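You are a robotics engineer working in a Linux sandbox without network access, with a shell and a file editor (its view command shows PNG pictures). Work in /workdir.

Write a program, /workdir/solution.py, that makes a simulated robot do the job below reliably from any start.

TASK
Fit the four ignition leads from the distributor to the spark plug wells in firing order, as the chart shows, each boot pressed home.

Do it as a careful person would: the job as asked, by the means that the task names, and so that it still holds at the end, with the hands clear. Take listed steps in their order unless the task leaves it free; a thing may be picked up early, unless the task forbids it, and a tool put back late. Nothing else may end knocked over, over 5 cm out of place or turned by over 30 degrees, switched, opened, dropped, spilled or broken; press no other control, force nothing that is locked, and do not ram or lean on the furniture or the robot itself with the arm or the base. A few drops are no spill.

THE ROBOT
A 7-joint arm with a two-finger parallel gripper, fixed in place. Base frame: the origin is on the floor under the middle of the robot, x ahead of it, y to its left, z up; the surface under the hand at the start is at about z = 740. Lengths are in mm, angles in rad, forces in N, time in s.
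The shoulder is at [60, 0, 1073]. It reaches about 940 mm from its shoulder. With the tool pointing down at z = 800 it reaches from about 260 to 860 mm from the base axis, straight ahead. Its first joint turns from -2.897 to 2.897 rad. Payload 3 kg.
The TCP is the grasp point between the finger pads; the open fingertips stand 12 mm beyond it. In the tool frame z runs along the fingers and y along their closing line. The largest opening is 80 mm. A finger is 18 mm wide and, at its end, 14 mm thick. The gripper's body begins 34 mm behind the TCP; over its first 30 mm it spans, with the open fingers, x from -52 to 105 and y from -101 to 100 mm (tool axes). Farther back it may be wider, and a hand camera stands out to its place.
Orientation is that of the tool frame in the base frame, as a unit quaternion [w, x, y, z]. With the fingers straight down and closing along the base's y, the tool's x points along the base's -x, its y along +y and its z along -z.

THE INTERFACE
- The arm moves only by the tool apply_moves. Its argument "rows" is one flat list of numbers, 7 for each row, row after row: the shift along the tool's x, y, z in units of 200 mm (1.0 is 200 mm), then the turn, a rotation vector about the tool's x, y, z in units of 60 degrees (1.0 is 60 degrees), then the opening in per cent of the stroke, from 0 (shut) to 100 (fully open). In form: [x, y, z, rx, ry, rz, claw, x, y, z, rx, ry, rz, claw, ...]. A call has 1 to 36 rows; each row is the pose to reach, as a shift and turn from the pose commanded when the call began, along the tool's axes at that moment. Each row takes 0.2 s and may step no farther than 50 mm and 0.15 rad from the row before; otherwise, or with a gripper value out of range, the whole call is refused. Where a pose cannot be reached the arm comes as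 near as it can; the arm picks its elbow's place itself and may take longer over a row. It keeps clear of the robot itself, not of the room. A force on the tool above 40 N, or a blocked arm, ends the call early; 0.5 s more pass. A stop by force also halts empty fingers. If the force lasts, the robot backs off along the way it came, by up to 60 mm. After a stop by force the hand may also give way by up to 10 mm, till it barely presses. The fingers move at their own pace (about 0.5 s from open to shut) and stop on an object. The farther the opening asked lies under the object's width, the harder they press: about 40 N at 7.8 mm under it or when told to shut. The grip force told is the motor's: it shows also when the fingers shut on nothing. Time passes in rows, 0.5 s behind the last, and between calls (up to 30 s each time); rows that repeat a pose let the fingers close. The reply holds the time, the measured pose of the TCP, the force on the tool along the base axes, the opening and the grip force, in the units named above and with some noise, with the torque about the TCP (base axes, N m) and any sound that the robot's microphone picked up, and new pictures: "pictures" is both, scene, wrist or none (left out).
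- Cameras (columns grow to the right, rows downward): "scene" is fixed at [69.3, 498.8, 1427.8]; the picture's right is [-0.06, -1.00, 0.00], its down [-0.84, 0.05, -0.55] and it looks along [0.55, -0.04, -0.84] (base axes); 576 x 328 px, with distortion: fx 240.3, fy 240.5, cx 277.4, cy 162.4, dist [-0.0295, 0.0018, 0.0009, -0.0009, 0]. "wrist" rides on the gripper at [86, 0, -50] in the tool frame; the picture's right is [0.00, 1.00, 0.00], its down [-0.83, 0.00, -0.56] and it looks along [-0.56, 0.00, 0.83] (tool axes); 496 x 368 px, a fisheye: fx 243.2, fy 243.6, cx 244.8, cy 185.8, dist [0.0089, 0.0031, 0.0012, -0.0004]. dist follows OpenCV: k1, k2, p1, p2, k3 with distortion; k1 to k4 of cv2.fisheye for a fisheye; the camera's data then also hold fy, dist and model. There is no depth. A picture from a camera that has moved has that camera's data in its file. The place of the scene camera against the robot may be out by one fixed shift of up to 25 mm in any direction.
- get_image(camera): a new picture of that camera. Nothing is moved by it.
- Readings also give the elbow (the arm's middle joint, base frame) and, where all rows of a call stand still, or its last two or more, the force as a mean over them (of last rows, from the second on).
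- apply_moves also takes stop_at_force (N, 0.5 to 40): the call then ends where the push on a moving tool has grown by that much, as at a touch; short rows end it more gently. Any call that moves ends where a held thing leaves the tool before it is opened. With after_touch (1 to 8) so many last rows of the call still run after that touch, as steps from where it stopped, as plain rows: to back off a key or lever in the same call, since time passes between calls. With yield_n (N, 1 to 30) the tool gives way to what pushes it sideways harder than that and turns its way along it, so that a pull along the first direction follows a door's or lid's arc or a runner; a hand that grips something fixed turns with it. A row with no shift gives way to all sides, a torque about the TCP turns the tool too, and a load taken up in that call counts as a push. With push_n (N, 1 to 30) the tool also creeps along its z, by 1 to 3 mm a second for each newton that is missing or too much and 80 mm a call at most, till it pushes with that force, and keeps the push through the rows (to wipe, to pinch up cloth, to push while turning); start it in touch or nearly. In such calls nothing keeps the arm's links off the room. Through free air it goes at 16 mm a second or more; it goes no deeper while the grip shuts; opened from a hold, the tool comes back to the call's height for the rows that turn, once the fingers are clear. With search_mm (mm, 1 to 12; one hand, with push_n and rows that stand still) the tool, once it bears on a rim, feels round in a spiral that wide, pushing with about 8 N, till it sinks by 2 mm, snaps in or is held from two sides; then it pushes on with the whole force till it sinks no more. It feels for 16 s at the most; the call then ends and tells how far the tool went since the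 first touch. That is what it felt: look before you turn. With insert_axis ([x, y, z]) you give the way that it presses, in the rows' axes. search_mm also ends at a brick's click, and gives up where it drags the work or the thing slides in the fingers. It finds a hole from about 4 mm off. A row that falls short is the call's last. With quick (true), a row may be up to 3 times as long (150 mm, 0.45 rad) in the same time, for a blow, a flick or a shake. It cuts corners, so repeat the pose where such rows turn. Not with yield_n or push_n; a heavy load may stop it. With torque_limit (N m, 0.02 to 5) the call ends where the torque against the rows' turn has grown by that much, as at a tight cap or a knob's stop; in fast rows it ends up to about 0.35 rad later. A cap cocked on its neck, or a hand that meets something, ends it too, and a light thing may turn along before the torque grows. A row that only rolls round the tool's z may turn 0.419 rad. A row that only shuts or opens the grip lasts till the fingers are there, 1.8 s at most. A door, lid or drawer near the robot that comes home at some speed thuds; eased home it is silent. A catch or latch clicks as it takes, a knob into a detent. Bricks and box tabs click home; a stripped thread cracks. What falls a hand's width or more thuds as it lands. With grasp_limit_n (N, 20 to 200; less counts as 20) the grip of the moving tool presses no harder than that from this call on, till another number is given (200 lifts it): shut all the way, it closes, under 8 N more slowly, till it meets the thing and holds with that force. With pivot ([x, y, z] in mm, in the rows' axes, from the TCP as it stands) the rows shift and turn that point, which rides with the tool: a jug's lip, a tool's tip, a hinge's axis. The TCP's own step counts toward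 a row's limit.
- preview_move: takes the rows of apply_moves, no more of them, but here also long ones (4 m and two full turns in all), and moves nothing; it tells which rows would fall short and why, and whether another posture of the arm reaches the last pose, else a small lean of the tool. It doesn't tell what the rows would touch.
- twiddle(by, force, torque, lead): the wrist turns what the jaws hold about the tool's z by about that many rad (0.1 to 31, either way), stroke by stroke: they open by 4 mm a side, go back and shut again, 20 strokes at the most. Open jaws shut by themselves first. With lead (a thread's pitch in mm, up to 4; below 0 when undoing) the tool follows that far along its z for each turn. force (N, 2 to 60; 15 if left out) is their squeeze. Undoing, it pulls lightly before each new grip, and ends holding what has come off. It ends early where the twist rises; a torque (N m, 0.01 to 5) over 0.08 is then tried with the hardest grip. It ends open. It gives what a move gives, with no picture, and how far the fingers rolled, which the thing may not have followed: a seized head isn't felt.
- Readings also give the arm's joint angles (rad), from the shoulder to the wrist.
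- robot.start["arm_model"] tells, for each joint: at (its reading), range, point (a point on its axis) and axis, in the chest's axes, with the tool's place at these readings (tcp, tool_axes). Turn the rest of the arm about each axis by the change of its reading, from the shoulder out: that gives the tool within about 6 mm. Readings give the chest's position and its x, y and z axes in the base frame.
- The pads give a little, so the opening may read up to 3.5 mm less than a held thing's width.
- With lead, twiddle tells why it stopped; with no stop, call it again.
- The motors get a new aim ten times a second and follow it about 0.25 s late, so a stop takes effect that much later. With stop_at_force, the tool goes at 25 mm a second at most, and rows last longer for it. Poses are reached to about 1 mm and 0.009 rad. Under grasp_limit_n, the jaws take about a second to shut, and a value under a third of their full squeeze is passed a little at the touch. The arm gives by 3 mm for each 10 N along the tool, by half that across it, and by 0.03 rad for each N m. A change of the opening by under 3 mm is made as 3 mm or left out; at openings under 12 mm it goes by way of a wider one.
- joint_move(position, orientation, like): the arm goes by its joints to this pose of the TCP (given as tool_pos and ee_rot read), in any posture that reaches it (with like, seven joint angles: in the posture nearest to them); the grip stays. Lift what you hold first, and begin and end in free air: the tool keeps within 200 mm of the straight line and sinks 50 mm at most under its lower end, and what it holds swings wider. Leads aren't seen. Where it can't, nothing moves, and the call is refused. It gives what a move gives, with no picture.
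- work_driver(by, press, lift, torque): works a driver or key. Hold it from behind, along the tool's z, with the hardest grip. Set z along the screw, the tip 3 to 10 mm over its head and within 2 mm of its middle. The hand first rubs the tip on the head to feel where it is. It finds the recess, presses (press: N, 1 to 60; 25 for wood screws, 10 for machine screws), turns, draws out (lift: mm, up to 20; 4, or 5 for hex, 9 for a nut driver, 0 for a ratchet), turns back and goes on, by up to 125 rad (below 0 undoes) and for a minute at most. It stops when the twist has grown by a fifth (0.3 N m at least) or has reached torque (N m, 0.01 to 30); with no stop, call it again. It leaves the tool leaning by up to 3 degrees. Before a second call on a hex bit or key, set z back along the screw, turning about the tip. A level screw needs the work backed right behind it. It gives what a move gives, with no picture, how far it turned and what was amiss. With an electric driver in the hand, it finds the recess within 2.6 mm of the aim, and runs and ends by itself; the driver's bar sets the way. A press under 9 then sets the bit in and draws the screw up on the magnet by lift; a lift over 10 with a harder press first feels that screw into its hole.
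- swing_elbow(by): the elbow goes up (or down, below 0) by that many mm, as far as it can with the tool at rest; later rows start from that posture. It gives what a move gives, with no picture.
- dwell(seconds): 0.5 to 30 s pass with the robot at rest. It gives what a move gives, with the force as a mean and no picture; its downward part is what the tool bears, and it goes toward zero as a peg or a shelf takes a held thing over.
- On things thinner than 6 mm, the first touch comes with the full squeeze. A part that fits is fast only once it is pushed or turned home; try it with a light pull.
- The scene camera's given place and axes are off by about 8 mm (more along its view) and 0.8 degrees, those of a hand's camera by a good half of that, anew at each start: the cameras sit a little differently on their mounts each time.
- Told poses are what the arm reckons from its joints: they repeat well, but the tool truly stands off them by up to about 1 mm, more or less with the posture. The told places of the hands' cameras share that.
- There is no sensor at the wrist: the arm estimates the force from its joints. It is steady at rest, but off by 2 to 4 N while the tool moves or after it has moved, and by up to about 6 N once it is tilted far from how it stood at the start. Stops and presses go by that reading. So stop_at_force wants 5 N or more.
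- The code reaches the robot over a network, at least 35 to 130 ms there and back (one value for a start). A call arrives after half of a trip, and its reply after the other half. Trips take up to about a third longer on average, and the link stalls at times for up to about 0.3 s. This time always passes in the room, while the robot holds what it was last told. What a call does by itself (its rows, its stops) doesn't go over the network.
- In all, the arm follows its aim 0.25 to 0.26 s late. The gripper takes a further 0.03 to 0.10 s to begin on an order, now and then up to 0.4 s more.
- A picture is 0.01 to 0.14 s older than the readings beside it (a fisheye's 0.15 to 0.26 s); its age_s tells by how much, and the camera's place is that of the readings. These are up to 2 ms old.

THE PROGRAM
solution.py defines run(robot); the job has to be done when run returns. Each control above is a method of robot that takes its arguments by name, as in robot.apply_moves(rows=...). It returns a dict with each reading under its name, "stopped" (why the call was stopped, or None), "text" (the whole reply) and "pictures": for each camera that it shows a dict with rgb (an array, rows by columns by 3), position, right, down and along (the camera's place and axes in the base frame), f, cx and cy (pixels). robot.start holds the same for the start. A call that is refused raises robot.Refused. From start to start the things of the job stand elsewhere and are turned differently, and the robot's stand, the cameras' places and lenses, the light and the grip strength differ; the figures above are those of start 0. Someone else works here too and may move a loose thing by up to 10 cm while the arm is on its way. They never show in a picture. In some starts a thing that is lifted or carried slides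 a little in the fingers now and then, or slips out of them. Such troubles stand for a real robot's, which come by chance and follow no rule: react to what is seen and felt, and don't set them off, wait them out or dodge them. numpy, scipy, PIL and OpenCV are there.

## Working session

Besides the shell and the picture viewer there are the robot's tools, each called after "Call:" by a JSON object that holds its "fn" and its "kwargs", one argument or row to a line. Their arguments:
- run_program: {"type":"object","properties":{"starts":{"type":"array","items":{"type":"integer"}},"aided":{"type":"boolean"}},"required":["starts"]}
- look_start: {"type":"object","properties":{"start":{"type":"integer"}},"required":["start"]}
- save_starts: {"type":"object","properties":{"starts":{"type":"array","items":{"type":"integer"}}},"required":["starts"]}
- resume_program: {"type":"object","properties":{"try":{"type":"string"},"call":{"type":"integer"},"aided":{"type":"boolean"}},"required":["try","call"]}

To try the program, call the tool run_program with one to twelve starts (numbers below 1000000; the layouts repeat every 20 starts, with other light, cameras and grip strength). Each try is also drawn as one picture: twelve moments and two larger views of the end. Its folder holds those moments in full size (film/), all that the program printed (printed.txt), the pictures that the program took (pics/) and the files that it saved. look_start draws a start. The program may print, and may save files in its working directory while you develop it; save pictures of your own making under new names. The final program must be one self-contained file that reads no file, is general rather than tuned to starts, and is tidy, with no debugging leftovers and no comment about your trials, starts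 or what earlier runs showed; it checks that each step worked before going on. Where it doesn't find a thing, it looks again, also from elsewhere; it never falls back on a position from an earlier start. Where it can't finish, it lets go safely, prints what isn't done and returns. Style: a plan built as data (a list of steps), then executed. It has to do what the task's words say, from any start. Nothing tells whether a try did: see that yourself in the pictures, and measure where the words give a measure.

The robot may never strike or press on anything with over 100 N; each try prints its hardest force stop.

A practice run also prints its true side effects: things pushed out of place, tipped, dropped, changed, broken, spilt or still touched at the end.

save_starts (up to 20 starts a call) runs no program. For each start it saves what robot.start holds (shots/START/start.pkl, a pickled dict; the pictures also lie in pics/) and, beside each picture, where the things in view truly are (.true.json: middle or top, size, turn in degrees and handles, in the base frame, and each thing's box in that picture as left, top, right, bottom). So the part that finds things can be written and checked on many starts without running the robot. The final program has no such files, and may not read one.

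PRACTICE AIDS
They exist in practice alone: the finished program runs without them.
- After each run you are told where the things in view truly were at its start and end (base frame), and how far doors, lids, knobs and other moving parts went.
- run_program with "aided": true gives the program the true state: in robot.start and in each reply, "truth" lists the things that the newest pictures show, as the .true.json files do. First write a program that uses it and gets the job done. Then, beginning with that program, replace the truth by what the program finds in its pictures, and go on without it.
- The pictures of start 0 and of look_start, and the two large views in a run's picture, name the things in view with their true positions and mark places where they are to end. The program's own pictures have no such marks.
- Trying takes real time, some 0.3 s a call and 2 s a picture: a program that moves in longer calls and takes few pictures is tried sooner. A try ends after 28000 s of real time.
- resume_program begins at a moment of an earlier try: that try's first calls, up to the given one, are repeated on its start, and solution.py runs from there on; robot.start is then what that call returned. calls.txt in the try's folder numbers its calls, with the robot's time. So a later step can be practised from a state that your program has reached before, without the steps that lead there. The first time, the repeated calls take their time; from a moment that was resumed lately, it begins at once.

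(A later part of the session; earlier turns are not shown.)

```bash
cd /workdir && ls -t dev | head -40; grep -ln "sims/" dev/*.py; sed -n 1,170p dev/sim.py | cut -c1-260
```

```text
sim.py
yaw.py
x_lay.py
x_sab.py
nt.sh
s.py
ts.py
t42.py
zs.py
x_res.py
mkres.py
t41.py
t40.py
rp.py
x_ref.py
t36.py
t35.py
t34.py
t33.py
t32.py
t31.py
t30.py
common.py
shapes.py
lands.py
t29.py
fe.py
col.py
st.py
so.py
t28.py
hooks.py
land2.py
sg.py
feas.py
arch.py
sv.py
rod.py
tops.py
hang.pkl
dev/sg.py
dev/sim.py
dev/sv.py
"""An offline stand-in for the robot: my own cable model, my kinematics, perfect sight."""
import os; os.environ['OMP_NUM_THREADS']=os.environ['OPENBLAS_NUM_THREADS']='1'
from common import *
import mujoco
from scipy.spatial import ConvexHull
N=18; EI=0.0015; MPIN=0.012; MC=0.016; DT=0.004
f=lambda v:' '.join(f'{x/1000:.6f}' for x in np.ravel(v))
def q_of(M): return np.roll(Rotation.from_matrix(M).as_quat(),1)
fq=lambda M:' '.join(map(str,q_of(M)))
DIRS=unit(lattice((-1,0,1),(-1,0,1),(-1,0,1))); DIRS=DIRS[norm(DIRS)>0.5]
def hull(b): p=(b[:,None,:3]+b[:,None,3:]*DIRS).reshape(-1,3); return p[ConvexHull(p).vertices]
FING=np.array([[x*a,y,z] for x in(-1,1) for a,y,z in((9,0,12),(9,14,12),(9,0,-6),(10.5,8,-40),(10.5,27,-40),(10.5,27,-24))],float)
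MESH=dict(body=hull(np.concatenate([balls(12,(-10,10),(-90,90),[-46]),balls(27,[0],(-76,76),(-62,-76))])),cam=hull(balls(12,(88,108),(-10,10),(-58,-76))),
  brk=hull(np.concatenate([balls(8,[88],(-8,8),[-76]),balls(8,[30],(-8,8),[-98])])),bump=hull(balls(10,(-30,-42),(-10,10),(-58,-82))),
  wrist=hull(balls(45,[0],[0],(-135,-180))),knob=hull(balls(65,[0],[0],(-215,-260))),fL=FING,fR=FING*[1,-1,1])
def rest_shape(B,line):
    sh,ax=B['plug boot']; A=np.array([ax,unit(np.cross(UP,ax)),np.cross(ax,unit(np.cross(UP,ax)))]); l=(line-sh)@A.T
    if norm(l[0])>norm(l[-1]): l=l[::-1]
    pin=(B['distributor boot'][0]-sh)@A.T,B['distributor boot'][1]@A.T
    l=np.vstack([[-34,0,0],l[2:-2],pin[0]-34*pin[1]]); l[1:-1]=ndimage.gaussian_filter1d(l,0.7,axis=0,mode='nearest')[1:-1]
    s=np.append(0,np.cumsum(norm(np.diff(l,axis=0))))
    return np.column_stack([np.interp(np.linspace(0,s[-1],N+1),s,c) for c in l.T]),pin,sh,A.T
def lead_xml(i,P,pin,pos,A):
    k=EI/(0.344/N); o=f'<body name="P{i}" pos="{f(pos)}" quat="{fq(A)}"><freejoint name="j{i}"/>'
    o+=f'<geom class="l" type="cylinder" fromto="{f([0,0,0,-27,0,0])}" size="0.0095" mass="0.014"/><geom class="l" type="capsule" fromto="{f([22,0,0,-28,0,0])}" size="0.0059" mass="0.003" name="P{i}t"/>'
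    J=f'<joint type="ball" stiffness="{k}" damping="{k*0.06}" armature="2e-6"/>'; prev=np.zeros(3)
    for j in range(N):
        o+=f'<body name="c{i}_{j}" pos="{f(P[j]-prev)}">{J}<geom class="l" type="capsule" fromto="0 0 0 {f(P[j+1]-P[j])}" size="0.0035" mass="{MC/N}"/>'; prev=P[j]
    a=pin[1]
    o+=f'<body name="D{i}" pos="{f(P[N]-prev)}">{J}<geom class="l" type="cylinder" fromto="{f([7*a,34*a])}" size="0.008" mass="{MPIN*0.8}"/><geom class="l" name="D{i}t" type="capsule" fromto="{f([4*a,45.8*a])}" size="0.00325" mass="{MPIN*0.2}"/></body>'
    return o+'</body>'*(N+1)
@cache
def known():
    K={}
    for d in sorted(glob.glob('/workdir/runs/0[1-9]?_start*'))[::-1]:
        s=int(d.split('start')[-1])%20
        if s in K or int(d.split('/')[-1][:3])<13: continue
        try: S=[x for x in states(d) if x['tag']=='loose'][0]
        except Exception: continue
        if len(S['leads'])==4 and all(len(b)==2 for b,_ in S['leads']): K[s]=S
    return K
class Sim:
    class Refused(Exception): pass
    def __init__(s,n,mu=0.7):
        s.n=n; s.mu=mu; s.rng=r=np.random.default_rng(n); s.start=dict(tools.load(n%20)); s.K=Kinematics(s.start); K=known()
        S=K.get(n%20) or K[sorted(K)[r.integers(len(K))]]; E0=Frame(*S['engine'])
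        if n%20 in K: s.E=E0; s.C=Frame(*S['chart'])
        else:
            o,az=pickle.load(open('/workdir/dev/layouts.pkl','rb'))[n%20]; s.E=Frame(np.append(o[:2],810),az)
            s.C=Frame(s.E.world([r.uniform(-90,90),r.uniform(196,280),-70]),az+r.uniform(-.2,.2))
        if n>=20: d=np.append(r.normal(size=2)*8,0); s.E=Frame(s.E.origin+d,s.E.azimuth+r.normal()*.02); s.C=Frame(s.C.origin+d,s.C.azimuth)
        W=lambda p:s.E.world(E0.local(p)); s.rest=[]; s.leads=[]
        for B,line in S['leads']:
            B={k:(W(a),W(a+b)-W(a)) for k,(a,b) in B.items()}; P,pin,sh,A=R=rest_shape(B,W(line)); s.rest.append(R)
            s.leads.append(({PLUG:Boot(PLUG,*B['plug boot']),PIN:Boot(PIN,*B['distributor boot'])},sh+P@A.T))
        s.q=s.K.home.copy(); s.t=0; s.opening=80; s.active=[]; s.saved={}; s.welds={}; s.notip=set(); s.m=None; s.text=''; s.frames=[]; s.peak=0; s.log=[]; s.idle=0; s.F=np.zeros(6); s.last=-9
        s.cmd=s.fk(); s.build()
    def fk(s): p,a,_,_=s.K.forward(s.q[None]); return p[0],a[0]
    def statics(s):
        box=lambda lo,hi:lattice(*zip(lo,hi)); cyl=lambda c,r,z0,z1:np.array([[c[0]+r*np.cos(a),c[1]+r*np.sin(a),z] for a in np.arange(16)*np.pi/8 for z in(z0,z1)])
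        o=[(box((-186,-73,-70),(186,172,-58)),(60,90,160)),(box((-163,-53,-60),(163,50,-22)),(150,150,150)),(box((-158,-45,-30),(158,45,0)),(190,60,50)),
           (box((-52,98,-60),(0,138,-12)),(190,170,60)),(cyl((0,118),41,-60,10),(70,55,50))]+[(cyl(t,10,5,26.4),(90,75,70)) for t in TOWERS]
        t=np.tan(CHART_LEAN)
        return [(s.E.world(p),c) for p,c in o]+[(s.C.world([[u,v,z] for u in(-205,205) for v,z in((0,0),(265*t,265),(265*t+8,265),(8,0))]),(235,230,215))]
    def build(s):
        if s.m is not None:
            for i in s.built: a=s.m.jnt_qposadr[s.m.joint(f'j{i}').id]; s.saved[i]=s.d.qpos[a:a+7+4*(N+1)].copy()
            hq=s.d.qpos[:9].copy()
        else: hq=None
        p,a=s.fk(); st=s.statics()
        x=f'<mujoco><option timestep="{DT}" integrator="implicitfast" cone="elliptic" impratio="3" iterations="30" tolerance="1e-6" viscosity="0.003"/><default><geom friction="{s.mu}" solref="0.008 1" solimp="0.97 0.999 0.001" contype="0" conaffinity="1"/><equ
        x+=''.join(f'<mesh name="{k}" vertex="{f(v)}"/>' for k,v in [*MESH.items(),*((f's{i}',v[0]) for i,v in enumerate(st))])+'</asset><worldbody>'
        x+=f'<geom type="plane" size="3 3 1" pos="0 0 {(s.E.origin[2]-70)/1000}"/>'+''.join(f'<geom type="mesh" mesh="s{i}"/>' for i in range(len(st)))
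        x+=f'<body name="aim" mocap="true" pos="{f(p)}" quat="{fq(a)}"/><body name="hand" childclass="h" gravcomp="1" pos="{f(p)}" quat="{fq(a)}"><freejoint/><inertial pos="0 0 0" mass="2" diaginertia=".05 .05 .05"/>'
        x+=''.join(f'<geom type="mesh" mesh="{k}" name="{k}"/>' for k in list(MESH)[:6])
        for k,sg in(('fL',1),('fR',-1)): x+=f'<body name="{k}" gravcomp="1"><joint name="{k}" type="slide" axis="0 {sg} 0" damping="60" armature="0.5"/><geom type="mesh" mesh="{k}" name="{k}" mass="0.05"/></body>'
        x+='</body>'+''.join(lead_xml(i,*s.rest[i]) for i in s.active)+'</worldbody><equality><weld body1="aim" body2="hand" solref="0.02 1" solimp="0.9 0.9 0.001"/><joint joint1="fL" joint2="fR"/>'
        if s.active: x+=f'<weld name="grip" body1="hand" body2="P{s.active[0]}" active="false" torquescale="1"/>'
        x+=''.join(f'<weld name="{k}{i}" body1="world" body2="{k}{i}" active="false" torquescale="1"/>' for i in s.active for k in 'PD')
        x+='</equality><actuator><position joint="fL" kp="5000" forcerange="-12 12"/></actuator></mujoco>'
        s.m=m=mujoco.MjModel.from_xml_string(x); s.d=d=mujoco.MjData(m); s.built=list(s.active)
        if hq is not None: d.qpos[:9]=hq
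        else: d.qpos[7:9]=.04
        for i in s.active:
            if i in s.saved: a=m.jnt_qposadr[m.joint(f'j{i}').id]; d.qpos[a:a+len(s.saved[i])]=s.saved[i]
        s.sync(); mujoco.mj_forward(m,d)
    def sync(s):
        m,d=s.m,s.d; d.eq_active[2:]=0
        for k,(b,rel) in s.welds.items(): e=m.equality(k).id; m.eq_obj2id[e]=m.body(b).id; m.eq_data[e,:3]=0; m.eq_data[e,3:10]=rel; d.eq_active[e]=1
        for i in s.active:
            for k in 'PD':
                b=f'{k}{i}'; g=m.geom(b+'t').id; m.geom_contype[g]=m.geom_contype[g-1]=4+(b not in s.notip)+2*(b!=s.gripped)
        for k in('fL','fR'): m.geom_contype[m.geom(k).id]=0
    @property
    def gripped(s): return s.welds['grip'][0] if 'grip' in s.welds else None
    def body(s,b): b=s.d.body(b); return b.xpos*1000,b.xmat.reshape(3,3).copy()
    def weld(s,key,b,to='world'):
        (p,A),(q,B)=s.body(to),s.body(b); s.welds[key]=b,np.append((q-p)@A/1000,q_of(A.T@B)); s.sync()
    def boot(s,b):
        p,A=s.body(b)
        if b[0]=='P': return Boot(PLUG,p,A[:,0])
        a=A@s.rest[int(b[1])][1][1]; return Boot(PIN,p+34*a,a)
    def update(s):
        for i in s.active: b=s.m.body(f'c{i}_0').id; s.leads[i]=({PLUG:s.boot(f'P{i}'),PIN:s.boot(f'D{i}')},s.d.xpos[b:b+N+1]*1000)
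    def touching(s):
        m=s.m; return {(m.geom(h).name,m.body(m.geom_bodyid[o]).name) for c in s.d.contact.geom for h,o in(c,c[::-1]) if 2<=m.geom_bodyid[h]<=4}
    def go(s,pose,dur,limit=40,base=0):
        """simulate; the share done before a force stop, or None"""
        d=s.d; p0,q0=d.mocap_pos[0].copy(),d.mocap_quat[0].copy(); p1,q1=pose[0]/1000,q_of(pose[1]); q1*=np.sign(q0@q1) or 1; n=max(int(dur/DT/3),1)
        s.update(); H=np.concatenate(hand_balls(80))
        near=s.active and clearance(ball_distance([np.column_stack([s.leads[i][1],np.full(N+1,4)]) for i in s.active]+[b.balls() for i in s.active for b in s.leads[i][0].values()]),pose[0][None],pose[1][None],H)[0]<35
        s.idle=0 if near else s.idle+dur
        if s.idle>1 or not s.active:
            d.mocap_pos[0]=d.qpos[:3]=p1; d.mocap_quat[0]=d.qpos[3:7]=q1; d.qvel[:8]=0; d.qpos[7:9]=d.ctrl[0]; s.t+=dur; s.F[:]=0; mujoco.mj_kinematics(s.m,d); return
        for k in range(1,n+1):
            d.mocap_pos[0]=p0+(p1-p0)*k/n; d.mocap_quat[0]=unit(q0+(q1-q0)*k/n); mujoco.mj_step(s.m,d,3); s.t+=3*DT
            if d.time<2.5*DT: raise RuntimeError('unstable')
            F=np.zeros(6); w=np.zeros(6); hb=s.m.geom_bodyid[d.contact.geom]; hb=(hb>=2)&(hb<=4)
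            for c in np.flatnonzero(hb.any(1)):
                mujoco.mj_contactForce(s.m,d,c,w); g=w[:3]@d.contact.frame[c].reshape(3,3)*(1 if hb[c,1] else -1); F[:3]+=g; F[3:]+=np.cross(d.contact.pos[c]-d.qpos[:3],g)
            if s.gripped and s.gripped not in s.welds: F[:3]+=d.efc_force[7:10]
            s.F+=.25*(F-s.F)
            if norm(s.F[:3])>s.peak: s.peak=norm(s.F[:3]); s.peak_at=s.t,s.touching() if s.peak>4 else ()
            if norm(s.F[:3]-base)>limit or norm(s.F[:3])>40: s.snap(); return k/n
        if s.t>s.last+.35: s.snap()
    def snap(s): s.update(); s.last=s.t; s.frames.append((s.t,s.body('hand'),s.d.qpos[7]*1000,[s.leads[i] for i in s.active],norm(s.F[:3]),lib.TAG[0]))
    def reply(s,stopped=None):
        p,a=s.fk(); text,s.text=s.text,''
        return {'t':round(s.t,1),'tool_pos':p,'ee_rot':q_of(a),'contact_force':s.F[:3].copy(),'moment':s.F[3:].copy(),'gripper_width':round(s.d.qpos[7]*2000-1.5*bool(s.gripped),1),'joint angles':s.q.copy(),'stopped':stopped,'text':text}
    def goals(s,rows):
        p,a=s.cmd
        return [((p+a@r[:3]*200,a@turn(r[3:6]*np.pi/3)),r[6]*.8) for r in np.reshape(rows,(-1,7))]
    def ik(s,pose,q,n=8): q,e=s.K.solve(pose[0][None],pose[1][None],q[None],n); return q[0],e[0]
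    def preview_move(s,rows):
        q=s.q
        for pose,_ in s.goals(rows):
            q,e=s.ik(pose,q,12)
            if e>.02: return {'would fall short':1,'text':''}
        return {}
    def jaws(s,opening):
        if abs(opening-s.opening)<.1: return
        s.opening=opening; p,a=s.fk()
        if opening==0:
            i=min(range(4),key=lambda i:min(norm(s.leads[i][1]-p)))
            if i not in s.active: s.active.append(i); s.build()
        elif s.gripped: del s.welds['grip']; s.sync()
        s.d.ctrl[0]=opening/2000
        seated=[b for b in s.welds if b!='grip' and norm(s.boot(b).at(-19)-p)<14]
        if opening==0 and seated: s.d.ctrl[0]=.009
        if opening or seated: s.go((p,a),.5)
        for k in range(40 if opening==0 else 0):
            s.go((p,a),.012); T=s.touching(); both=seated or sorted({b for h,b in T if h=='fL'}&{b for h,b in T if h=='fR'})
            if both and (k>30 or seated or s.d.qpos[7]<{'P':.0099,'D':.0087,'c':.004}[both[0][0]]): s.weld('grip',both[0],'hand'); s.d.ctrl[0]=s.d.qpos[7]; break
    def stop(s,q0,share):
        peak=norm(s.F[:3]); s.q=q0+(s.q-q0)*share
        if peak>30:
            for _ in range(12):
                if norm(s.F[:3])<15: break
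                p,a=s.fk(); s.q=s.ik((p+2*unit(s.F[:3]),a),s.q)[0]; d=s.d; p,a=s.fk(); d.mocap_pos[0]=p/1000; s.F*=.7; s.go((p,a),.1,99)
        s.cmd=s.fk(); return s.reply(f'the force passed its limit at {peak:.0f} N' if peak>39 else 'touch')
    def apply_moves(s,rows,stop_at_force=None,**kw):
        base=s.F[:3].copy()
        for pose,opening in s.goals(rows):
            s.jaws(opening); q0=s.q; p0=s.fk()[0]; s.q,_=s.ik(pose,s.q); s.cmd=pose; goal=s.fk(); g=s.gripped
            if g in s.welds and goal[0][2]>p0[2]+1: del s.welds[g]; s.sync(); s.text+='heard pop'
            if g and g not in s.welds and g[0]!='c' and g in s.notip and s.boot(g).tip[2]>s.E.origin[2]+70: s.notip.discard(g)
            share=s.go(goal,max(.2,norm(goal[0]-p0)/40) if norm(goal[0]-p0)>5 or not stop_at_force else .1,stop_at_force or 40,base if stop_at_force else 0)
            if share: return s.stop(q0,share)
        s.go(s.fk(),.2); return s.reply()
    def joint_move(s,position,orientation,like):
```

```bash
cd /workdir/dev && cat sv.py | cut -c1-240 | head -30; cat sg.py | cut -c1-200 | head
```

```text
"""sv.py name t0 t1 [n] : frames of an offline run, from above and from the side"""
from sim import *
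def render(E,st,fr,az,el,size=300,sc=0.62):
    t,(p,A),g,leads,F,T=fr; look=-(np.cos(el*DEG)*level(E.azimuth+(az-90)*DEG)+np.sin(el*DEG)*UP); right=level(E.azimuth+az*DEG); M=np.array([right,np.cross(look,right),look]); c=E.world([0,60,70])
    P=lambda x:(x-c)@M.T*[sc,sc,1]+[size/2,size/2,0]
    im=np.full((size,size,3),(120,150,120),np.uint8); Z=np.full((size,size),1e9); yy,xx=np.mgrid[:size,:size]; hid=np.zeros((size,size),bool)
    def solid(v,col,hand=False):
        v=P(v); h=ConvexHull(v)
        for tri,e in zip(h.simplices,h.equations):
            if e[2]>-1e-3: continue
            m=cv2.fillConvexPoly(np.zeros((size,size),np.uint8),v[tri,:2].round().astype(np.int32),1)>0; z=np.clip(-(e[0]*xx[m]+e[1]*yy[m]+e[3])/e[2],v[tri,2].min(),v[tri,2].max())
            k=z<Z[m]; m[m]=k; Z[m]=z[k]; im[m]=np.array(col)*(.6+.4*abs(unit(e[:3])@unit([.3,.5,.8]))); hid[m]=hand
    for v,col in st[:len(st)-(np.sin(az*DEG)>.3 and el<70)]: solid(v,col)
    for k,v in MESH.items():
        if k!='knob': solid(p+(v+[0,g*(k=='fL')-g*(k=='fR'),0])@A.T,(90,90,90) if k=='cam' else (255,220,160) if k[0]=='f' else (255,255,255),True)
    for (B,l),col in zip(leads,((0,60,255),(255,0,200),(0,220,220),(255,140,0))):
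        tt=np.linspace(0,N,150); pts=[(x,3.5,col) for x in np.column_stack([np.interp(tt,np.arange(N+1),x) for x in l.T])]
        for k,(sh,ax) in B.items(): kind=PLUG if k[0]=='p' else PIN; pts+=[(b[:3],b[3],(20,20,20) if kind is PLUG else (110,90,0)) for b in Boot(kind,sh,ax).balls()]
        for x,r,cl in pts:
            x=P(x); m=(xx-x[0])**2+(yy-x[1])**2<(r*sc)**2; vis=m&(x[2]-r<Z); im[vis]=cl; Z[vis]=x[2]-r; hid[vis]=False; im[m&hid&((xx+yy)%3==0)]=cl
    cv2.putText(im,f'{t:.1f} F{F:.0f}',(3,14),0,.5,(0,0,0)); return im
if __name__=='__main__':
    o,az,st,FR=pickle.load(open(f'/workdir/sims/{sys.argv[1]}.pkl','rb')); E=Frame(o,az)
    fr=[min(FR,key=lambda x:abs(x[0]-t)) for t in np.linspace(float(sys.argv[2]),float(sys.argv[3]),5)]
    views=[(-90,90)]+[(int(a),25) for a in sys.argv[4:] or [-90]]
    tools.save('v.png',tools.tile([render(E,st,x,*v) for v in views for x in fr],5))
"""sg.py name: the essentials of an offline run"""
import sys,re
for a in sys.argv[1:]:
    print('==',a); D=False
    for l in open(f'/workdir/sims/{a}.txt'):
        w=l.replace('[',' ').replace(']',' ').split()
        if not w: continue
        if w[0]=='STEP' and w[1]=='seat': print(w[3],w[5],w[-1])
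        elif w[0] in('free','TROUBLE','NB','landing') or w[0]=='move' and not re.search(r'-> \[-?\d+, -?\d+, 305',l) or w[0]=='mv' and int(w[6])>5: print(re.sub(r" q \[.*|'|\n|(?<=\d )\[[ -.0-9]*\.[ -
```

```bash
cd /workdir/dev && python sv.py u1_0 544 549.1 0 90 && tail -n +9 ../tmp/u1.txt | cut -c1-700
```

```text
(no output)
```

View /workdir/tmp/v.png

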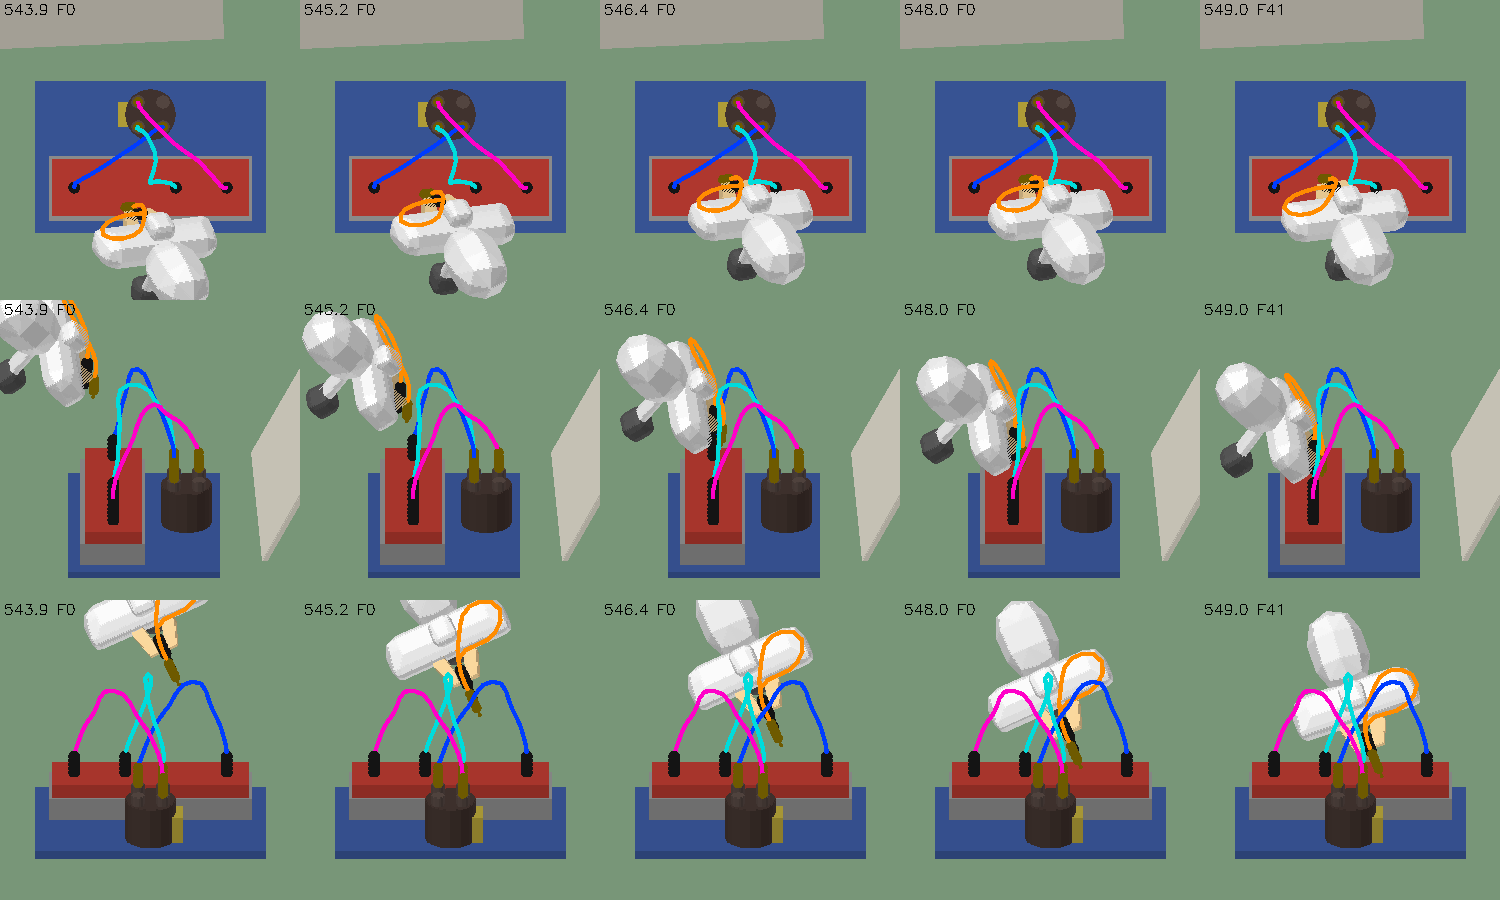

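```bash
cd /workdir/dev && python sg.py u1_6 | head -40 | cut -c1-200; grep -n "STEP" ../sims/u1_6.txt | head -12; python sv.py u1_6 505 530 -90 90
```

```text
== u1_6
first plug 0.00
  move cost 3.28 alpha 45 [-76, -123, 490] h15 t[0, 0] -> [-121, -7, 19] h15 t[0, -45]
  landing [-72.  16.   0.]
first distributor 57.00
  free [-62.   9.  -0.] [ 0.22  0.02 -0.97]
  NB costs 5.25 inf
  move cost 5.25 alpha 50 [-68, 7, 33] h42 t[12, -43] -> [22, 98, 45] h90 t[0, -50]
second plug 102.50
  move cost 12.42 alpha 45 [53, -100, 490] h7 t[0, 0] -> [42, -7, 19] h7 t[0, -45]
  landing [92.  8.  0.]
second distributor 163.10
  free [98. -4. -1.] [ 0.23 -0.19 -0.95]
  NB costs 17.64 inf
  move cost 17.64 alpha 50 [95, 8, 32] h125 t[-19, -46] -> [-25, 103, 45] h-135 t[0, -50]
third plug 219.90
  move cost 8.04 alpha 90 [270, -162, 490] h-32 t[0, 0] -> [335, -59, -52] h-32 t[0, 0]
  move cost 9.33 alpha 45 [120, -105, 490] h157 t[0, 0] -> [126, 7, 19] h157 t[0, -45]
  landing [80. 16.  0.]
third distributor 346.70
  free [86. 27.  1.] [-0.07  0.03 -1.  ]
  NB costs 3.87 inf
  move cost 3.87 alpha 50 [90, 28, 34] h137 t[5, -52] -> [-19, 139, 45] h135 t[0, -50]
fourth plug 394.30
  move cost 6.07 alpha 90 [-207, -201, 490] h42 t[0, 0] -> [-288, -111, -52] h42 t[0, 0]
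  move cost 20.91 alpha 45 [-14, -106, 490] h15 t[0, 0] -> [-39, -7, 19] h15 t[0, -45]
  landing [ 4. 16.  0.]
fourth distributor 511.50
  free [14. -3. -0.] [ 0.08 -0.05 -1.  ]
  NB costs 92.46 49.26
  move cost 49.26 alpha 50 [7, -9, 78] h1 t[3, -44] -> [-83, -10, 76] h7 t[0, -50]
   mv 555.60 [-83. -10.  76.] peak 18 (body, c3_9) (fL, c3_16) (fL, c3_4) (fR, c3_16) w 5.30 
   mv 556.90 [-83. -10.  76.] peak 8 (body, c3_8) (body, c3_9) (fL, c3_4) w 15.00 
  TROUBLE the boot is not home yet
fourth distributor 563.80
  free [-80.   7.   1.] [-0.69 -0.14 -0.71]
  NB costs 74.86 inf
  move cost 74.86 alpha -75 [-62, 15, 29] h82 t[-27, 34] -> [27, 141, 45] h-68 t[0, 75]
   mv 587.60 [-62.  15.  30.] peak 13 (body, c2_2) (body, c2_3) (cam, c3_5) (cam, c3_6) (fR, c2_7) (fR, c2_8) (fR, c2_9) w 29.00 touch
   mv 588.90 [-62.  15.  30.] peak 15 (body, c2_2) (body, c2_3) (cam, c1_13) (cam, c3_5) (cam, c3_6) (fR, c2_7) (fR, c2_8) (fR, c2_9) w 22.10 
1:STEP find the engine 0 0.00
2:STEP measure the wells and towers 0 0.00
3:STEP read the chart 0 0.00
4:STEP seat the first lead's plug boot 0 0.00
34:STEP seat the first lead's distributor boot 0 57.00
63:STEP seat the second lead's plug boot 0 102.50
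95:STEP seat the second lead's distributor boot 0 163.10
129:STEP seat the third lead's plug boot 0 219.90
188:STEP seat the third lead's distributor boot 0 346.70
212:STEP seat the fourth lead's plug boot 0 394.30
268:STEP seat the fourth lead's distributor boot 0 511.50
303:STEP seat the fourth lead's distributor boot 1 563.80
```

View /workdir/tmp/v.png

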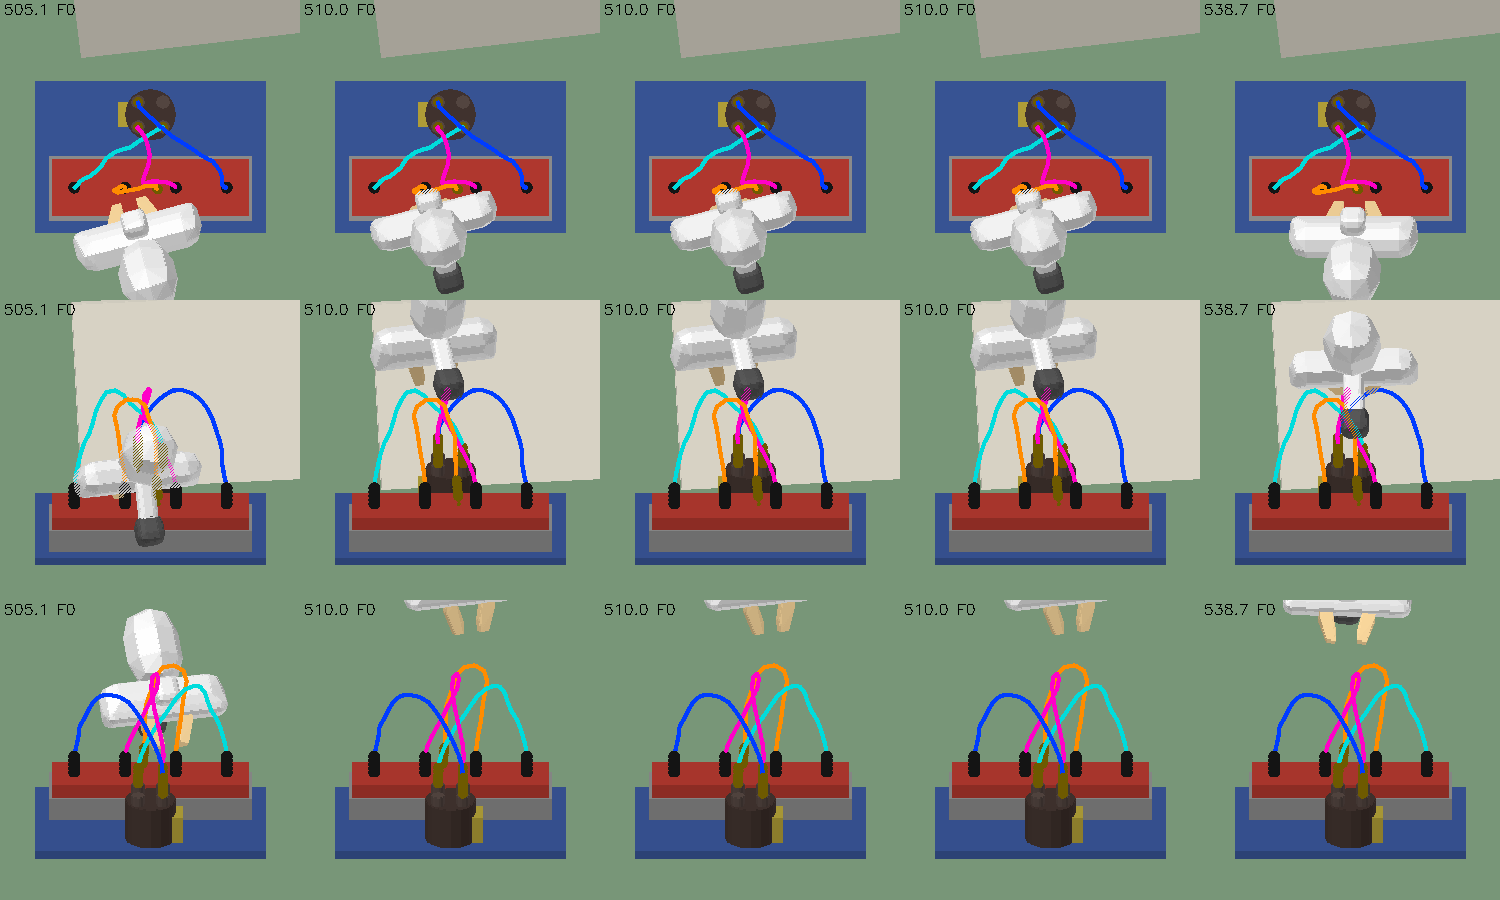

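```bash
cd /workdir && cat > dev/l4.py <<'E'
import sys,glob,re,numpy as np
for d in sorted(glob.glob('/workdir/runs/0[23][4890]_start*')+[x for a in sys.argv[1:] for x in glob.glob(f'/workdir/runs/{a}_start*')]):
    L=open(d+'/notes.txt').read().split('\n'); on=False; o=[]; last=''
    for l in L:
        if l.startswith('STEP'): on='fourth' in l
        if not on: continue
        s=l.strip()
        if s.startswith('move'): last=re.sub(r'move cost (\S+) alpha (\S+).*-> \[.*?\] (h\S+).*',r'c\1 a\2 \3',s); 
        if s.startswith('landing'): o.append(last+' L'+re.sub(r'\s+',' ',s[8:]))
        if s.startswith('free') and 'True' in s or s.startswith('free') and 'False' in s: o.append('F'+re.sub(r'\s+',' ',re.findall(r'\[.*?\]',s)[1]))
        if s.startswith('NB costs'): o.append(s[3:])
        if s.startswith('TROUBLE'): o.append('!'+s[12:30])
    print(d[-12:].replace('start',''),' '.join(o).replace('. ',' ').replace('.]',']')[:230])
E
python dev/l4.py | grep -v "020_"; cat tmp/u1.txt | tail -n +9 | cut -c1-500
```

```text
/024_60 c146.96 a-70 h151 L[ 8 -20 0] !boot is not home y F[-73 -43 -17] F[-31 -40 2] F[-86 -66 -61]
/024_62 c17.92 a45 h14 L[ 8 16 0] F[-2 -8 -1]
/024_64 c21.19 a45 h15 L[ 8 16 0] F[11 -2 1]
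/024_66 c11.95 a40 h7 L[ 8 12 0] F[-3 -2 0]
/024_67 c11.72 a45 h7 L[ 8 12 0] F[ 32 -57 -6] !boot is not home y !oose lead is in si !ead comes to lie w !ead comes to lie w !distributor boot i !plug boot is no lo !plug boot is no lo !thing is in the fi !ead comes to lie w c60.86 a-70
/024_68 c19.63 a-70 h165 L[ 8 -12 0] F[ 3 -19 1]
/024_69 c23.62 a45 h15 L[ 8 16 0] F[16 4 2]
/024_70 c14.11 a-70 h165 L[ 8 -12 0] F[ -1 -21 1]
/024_73 c14.81 a-70 h165 L[ 8 -12 0] F[ 2 -9 0]
/024_76 c15.42 a45 h16 L[ 8 16 0] F[-3 6 1]
/024_77 c14.32 a-70 h165 L[ 8 -12 0] F[ 1 -20 1]
/024_78 c14.35 a-70 h164 L[ 8 -12 0] F[ 3 -13 -1]
028_100 c14.34 a40 h8 L[ 8 12 0] F[ 5 -2 1] costs 20.45 inf
028_101 c18.01 a45 h15 L[ 8 16 0] F[-0 3 0] costs 18.23 inf
028_103 c21.21 a45 h15 L[ 8 16 0] F[-1 9 0] costs 24.25 inf
028_104 c19.88 a45 h15 L[ 8 16 0] F[ 7 -11 1] costs 21.24 inf
028_107 c15.21 a-70 h165 L[ 8 -12 0] F[ -2 -22 1] costs 29.75 inf
028_109 c24.88 a45 h15 L[ 8 16 0] F[ 20 -41 2] costs 10.67 inf
028_112 c13.49 a40 h-0 L[8 0 0] F[-5 -6 1] costs 16.21 inf
028_114 c29.05 a-70 h166 L[ 8 -12 0] F[ -2 -14 2] costs 12.87 inf
028_115 c18.88 a45 h7 L[-92 -4 0] F[-83 2 1] costs 36.27 inf
028_117 !plug boot is no lo c12.29 a40 h8 L[ 8 12 0] F[-6 1 1] costs 21.26 inf
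028_118 c18.07 a45 h15 L[ 8 16 0] F[3 3 0] costs 16.08 inf !arm fell short F[3 3 0] costs 16.29 inf
028_119 c21.77 a-70 h165 L[ 8 -12 0] F[-12 -19 1] costs 14.05 inf
029_120 c21.22 a40 h15 L[ 8 16 0] F[9 3 0] costs 83.25 inf
029_121 !ead comes to lie w c13.34 a40 h15 L[ 8 16 0] F[23 1 2] costs 69.88 inf !fingers did not cl F[27 -7 2] costs 115.14 5.61 !boot is not home y F[12 7 1] costs 120.00 3.66 !boot is not home y F[10 -0 2] costs 80.40 inf !boot is not h
029_123 c21.25 a45 h15 L[ 8 16 0] F[26 -1 1] costs 63.78 inf
029_124 c8.19 a45 h15 L[ 8 16 0] F[11 9 1] costs 44.33 inf !thing is in the fi F[11 10 1] costs 87.35 inf !thing is in the fi F[11 9 1] costs 129.90 4.94 !boot is not home y F[13 4 1] costs 149.99 14.96 !boot is not home y F[ 5 -3 2] cost
029_127 c26.88 a40 h14 L[ 8 16 0] F[-12 21 0] costs 98.55 28.39 !boot is not home y F[-94 -48 67] F[-94 -48 66] costs 16.72 inf
029_129 c23.76 a45 h15 L[ 8 16 0] F[10 -1 2] costs 26.24 inf
029_131 c10.60 a45 h15 L[ 8 16 0] F[-3 -4 1] costs 24.79 inf
029_132 c13.86 a-70 h165 L[ 8 -12 0] F[ 4 -11 0] costs 27.26 inf
029_134 c107.12 a-70 h165 L[ 8 -16 0] F[ -9 -16 0] costs 13.47 inf
029_135 c14.88 a45 h15 L[ 8 16 0] F[ 8 -1 1] costs 49.48 inf
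029_137 !thing is in the fi c16.45 a40 h7 L[ 8 12 0] F[ 7 -7 1] costs 45.77 inf
029_139 c19.24 a45 h15 L[-92 -12 0] F[-85 -11 -1] costs 33.21 inf
```

```bash
cd /workdir && cat > dev/l5.py <<'E'
import sys,glob,re,numpy as np
R=[]
num=lambda s:np.array([float(x) for x in re.findall(r'-?\d+\.?\d*',s)])
for d in sorted(x for a in sys.argv[1:] for x in glob.glob(f'/workdir/runs/{a}_start*')):
    cur=None
    for l in open(d+'/notes.txt'):
        s=l.strip()
        if s.startswith('move'): m=re.match(r'move cost (\S+) alpha (\S+).*-> (\[.*?\]) h(\S+)',s)
        if s.startswith('landing'): cur=float(m[2]),num(m[3]),float(m[4]),num(s)
        if s.startswith('TROUBLE'): cur=None
        if cur and s.startswith('free') and ('True' in s or 'False' in s):
            F=num(re.findall(r'\[.*?\]',s)[1]); a,p,h,L=cur; w=np.array([min((-123,-41,41,123),key=lambda u:abs(u-p[0])),0]); hh=np.radians(h+180*(a<0))
            hs=np.array([np.sin(hh),-np.cos(hh)]); ls=np.array([np.cos(hh),np.sin(hh)]); ls*=np.sign((L[:2]-w)@ls)
            R.append((a,w[0],h,(L[:2]-w)@ls,(L[:2]-w)@hs,(F[:2]-w)@ls,(F[:2]-w)@hs,F[2],F[1])); cur=None
R=np.array(R); np.set_printoptions(precision=0,suppress=True,linewidth=200)
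for sg in (1,-1):
  for w in (-123,-41,41,123):
    r=R[(np.sign(R[:,0])==sg)&(R[:,1]==w)]
    if len(r): print(sg,w,len(r),'plan',r[:,3:5].mean(0),'\n  h',r[:,2],'\n  loop',r[:,5],'\n  hand',r[:,6],'\n  v',r[:,8],'\n  z',r[:,7])
E
python dev/l5.py 024 028 029;  cat tmp/u1.txt | tail -n +9 | cut -c1-500
```

```text
1 -123 21 plan [52. -1.] 
  h [  16.   15.   22.   15.    0.   30.   15.   22.   15.   -0.   15. -120.   30.   15.   15.   22.   23.    8.   15.   15.    7.] 
  loop [ 50.  66.  36.  50.  47.  44.  45.  37.  51.  42.  49.  33. -32.  48.  51.  86.  69.  52.  45.  50.  55.] 
  hand [ -7.  31.  -4. -13.  -1.  -6. -12.   9.  12.  10.   1. -29.  80.  12. -25.  39.   0.   6.  13.  -3.   7.] 
  v [ 20. -13.  17.  26.   1.  27.  23.   6.   2. -10.  12.  14. -85.   1.  37.  -4.  27.   1.  -1.  16.  -0.] 
  z [  1.   0.   1.  -1.   2.   1.   1.   0.   1.   1.   1.   2. -70.   2.   0.  -3.   2.   1.   1.   1.   1.]
1 -41 25 plan [51. -3.] 
  h [14. 15.  7.  7. 15. 16.  8. 15. 15. 15. 15. -0.  7.  8. 15. 15. 15. 15. 15. 14. 15. 15. 15.  7. 15.] 
  loop [36. 50. 37. 66. 56. 38. 45. 40. 41. 44. 48. 36. 41. 35. 43. 49. 62. 64. 53. 33. 49. 36. 47. 47. 45.] 
  hand [ 17.  15.   7.  65.  11.   5.   8.   8.   2.  23.  55.   6.  -7.   4.   8.  10.  16.  18.   5. -13.  14.  14.  14.  13.  -1.] 
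  v [ -8.  -2.  -2. -57.   4.   6.  -2.   3.   9. -11. -41.  -6.   2.   1.   3.   3.   1.  -1.   9.  21.  -1.  -4.  -1.  -7. -11.] 
  z [-1.  1.  0. -6.  2.  1.  1.  0.  0.  1.  2.  1.  1.  1.  0.  0.  2.  1.  1.  0.  2.  1.  1.  1. -1.]
1 41 27 plan [53. -3.] 
  h [166. 157.  22. 157. 157. 157.  23. 157. 157. 158. 158.   7.  15.   8.  22.  22.  15.  22.  16. 157. 158.   7.  -0.  15.   8.   8.   7.] 
  loop [ 48.  48.  35.  51.  92.  50.  35.  53.  49.  50.  54.  50.  26.  52.  62.  13.  32. -19. -19.  48.  56.  50.  13.  49.  55.  54.  49.] 
  hand [ -7.  -6.   3.   1.   1. -13. -10.   1.  -8.   3.  -0.   3.  46.  -2.   6. -18. -10. -12. -18.   9.  10.   7. -12.   1.   3.  11.   4.] 
  v [  5.  13.  10.  21.  37.   7.  23.  22.  12.  21.  20.   3. -38.   9.  18.  21.  18.   4.  12.  27.  30.  -1.  12.  12.   5.  -3.   2.] 
  z [  1.  -0.   2.   1. -24.  -2.   2.   1.   1.   2.   2.   1.   2.  -0.   2.   1.   1.   2.   2.   2.  -0.   1.   1.   0.   1.   2.   1.]
1 123 22 plan [50. -6.] 
  h [158. 157. 157. 157. 158. 150. 157. 158. 158. 158. 142. 157. 157. 136. 158. 157. 150. 157. 158. 135. 150. 157.] 
  loop [45. 41. 42. 38. 45. 41. 43. 46. 45. 42. 47. 46. 42. 42. 43. 44. 35. 89. 43. 39. 51. 38.] 
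  hand [  1.   5.   6. -12.  -3.   4.   1.   3.   8.   8. -14.   4.  -1.  -4.   6.   7.   3.   1.  -4. -23.   5.  -2.] 
  v [18. 21. 22.  4. 14. 24. 18. 20. 24. 23. 18. 22. 16. 27. 22. 24. 20. 36. 12. 11. 30. 13.] 
  z [ 0.  1.  1. -0.  2.  0. -1.  1.  1.  2.  0.  1.  1.  1.  1.  1.  0.  1.  1.  1.  0.  0.]
-1 -123 15 plan [51. -6.] 
  h [ 172.  172.  172. -179. -180.  172.  172.  172.  172.  173.  173.  180.   97.  173. -173.] 
  loop [49. 46. 49. 47. 47. 44. 45. 42. 49. 51. 46. 44. 14. 49. 17.] 
  hand [  8.   6.   8.   7.  15.   8.  12.  14.   0.  19.  12.  16. -29.  -8. -10.] 
  v [-15. -12. -15.  -6. -15. -14. -18. -20.  -7. -25. -17. -16. -10.   2.  12.] 
  z [ 1.  1.  1.  1.  1.  1.  1.  1.  0.  1.  1.  2.  1.  1. -0.]
-1 -41 10 plan [51. -1.] 
  h [165. 165. 165. 165. 164. 165. 166. 165. 165. 165.] 
  loop [47. 44. 44. 46. 46. 43. 41. 33. 46. 35.] 
  hand [ 7. 10. -2.  8.  0. 11.  4. 11. -1.  7.] 
  v [-19. -21.  -9. -20. -13. -22. -14. -19. -11. -16.] 
  z [ 1.  1.  0.  1. -1.  1.  2.  1.  0.  0.]
-1 41 9 plan [53. -5.] 
  h [157. 173. 157. 165. 157. 149. 157. 158. 172.] 
  loop [46. 21. 51. 54. 46. 44. 45. 48. 50.] 
  hand [  9. -11.  10. -12.   6.  12.   1.   7.  13.] 
  v [-26.   8. -29.  -2. -24. -33. -19. -25. -20.] 
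  z [ 0.  2.  1.  1.  0. -0.  1.  1.  1.]
-1 123 14 plan [ 43. -26.] 
  h [-68. -23. -53. -45. -68. -60. -45. -53. -37. -53. -68. -60. -60. -60.] 
  loop [30. 43. 35. 48. 29. 34. 41. 36. 45. 40. 15. 31. 31. 32.] 
  hand [-26.  -6. -12. -11. -22. -19.  -4.  -9.   3. -10. -25. -20. -26. -20.] 
  v [18. 11. 21. 26. 19. 20. 26. 23. 30. 26.  4. 17. 14. 18.] 
  z [ 1. -0.  1.  1.  1.  1.  1.  0.  1.  1.  1.  1.  1.  1.]
```

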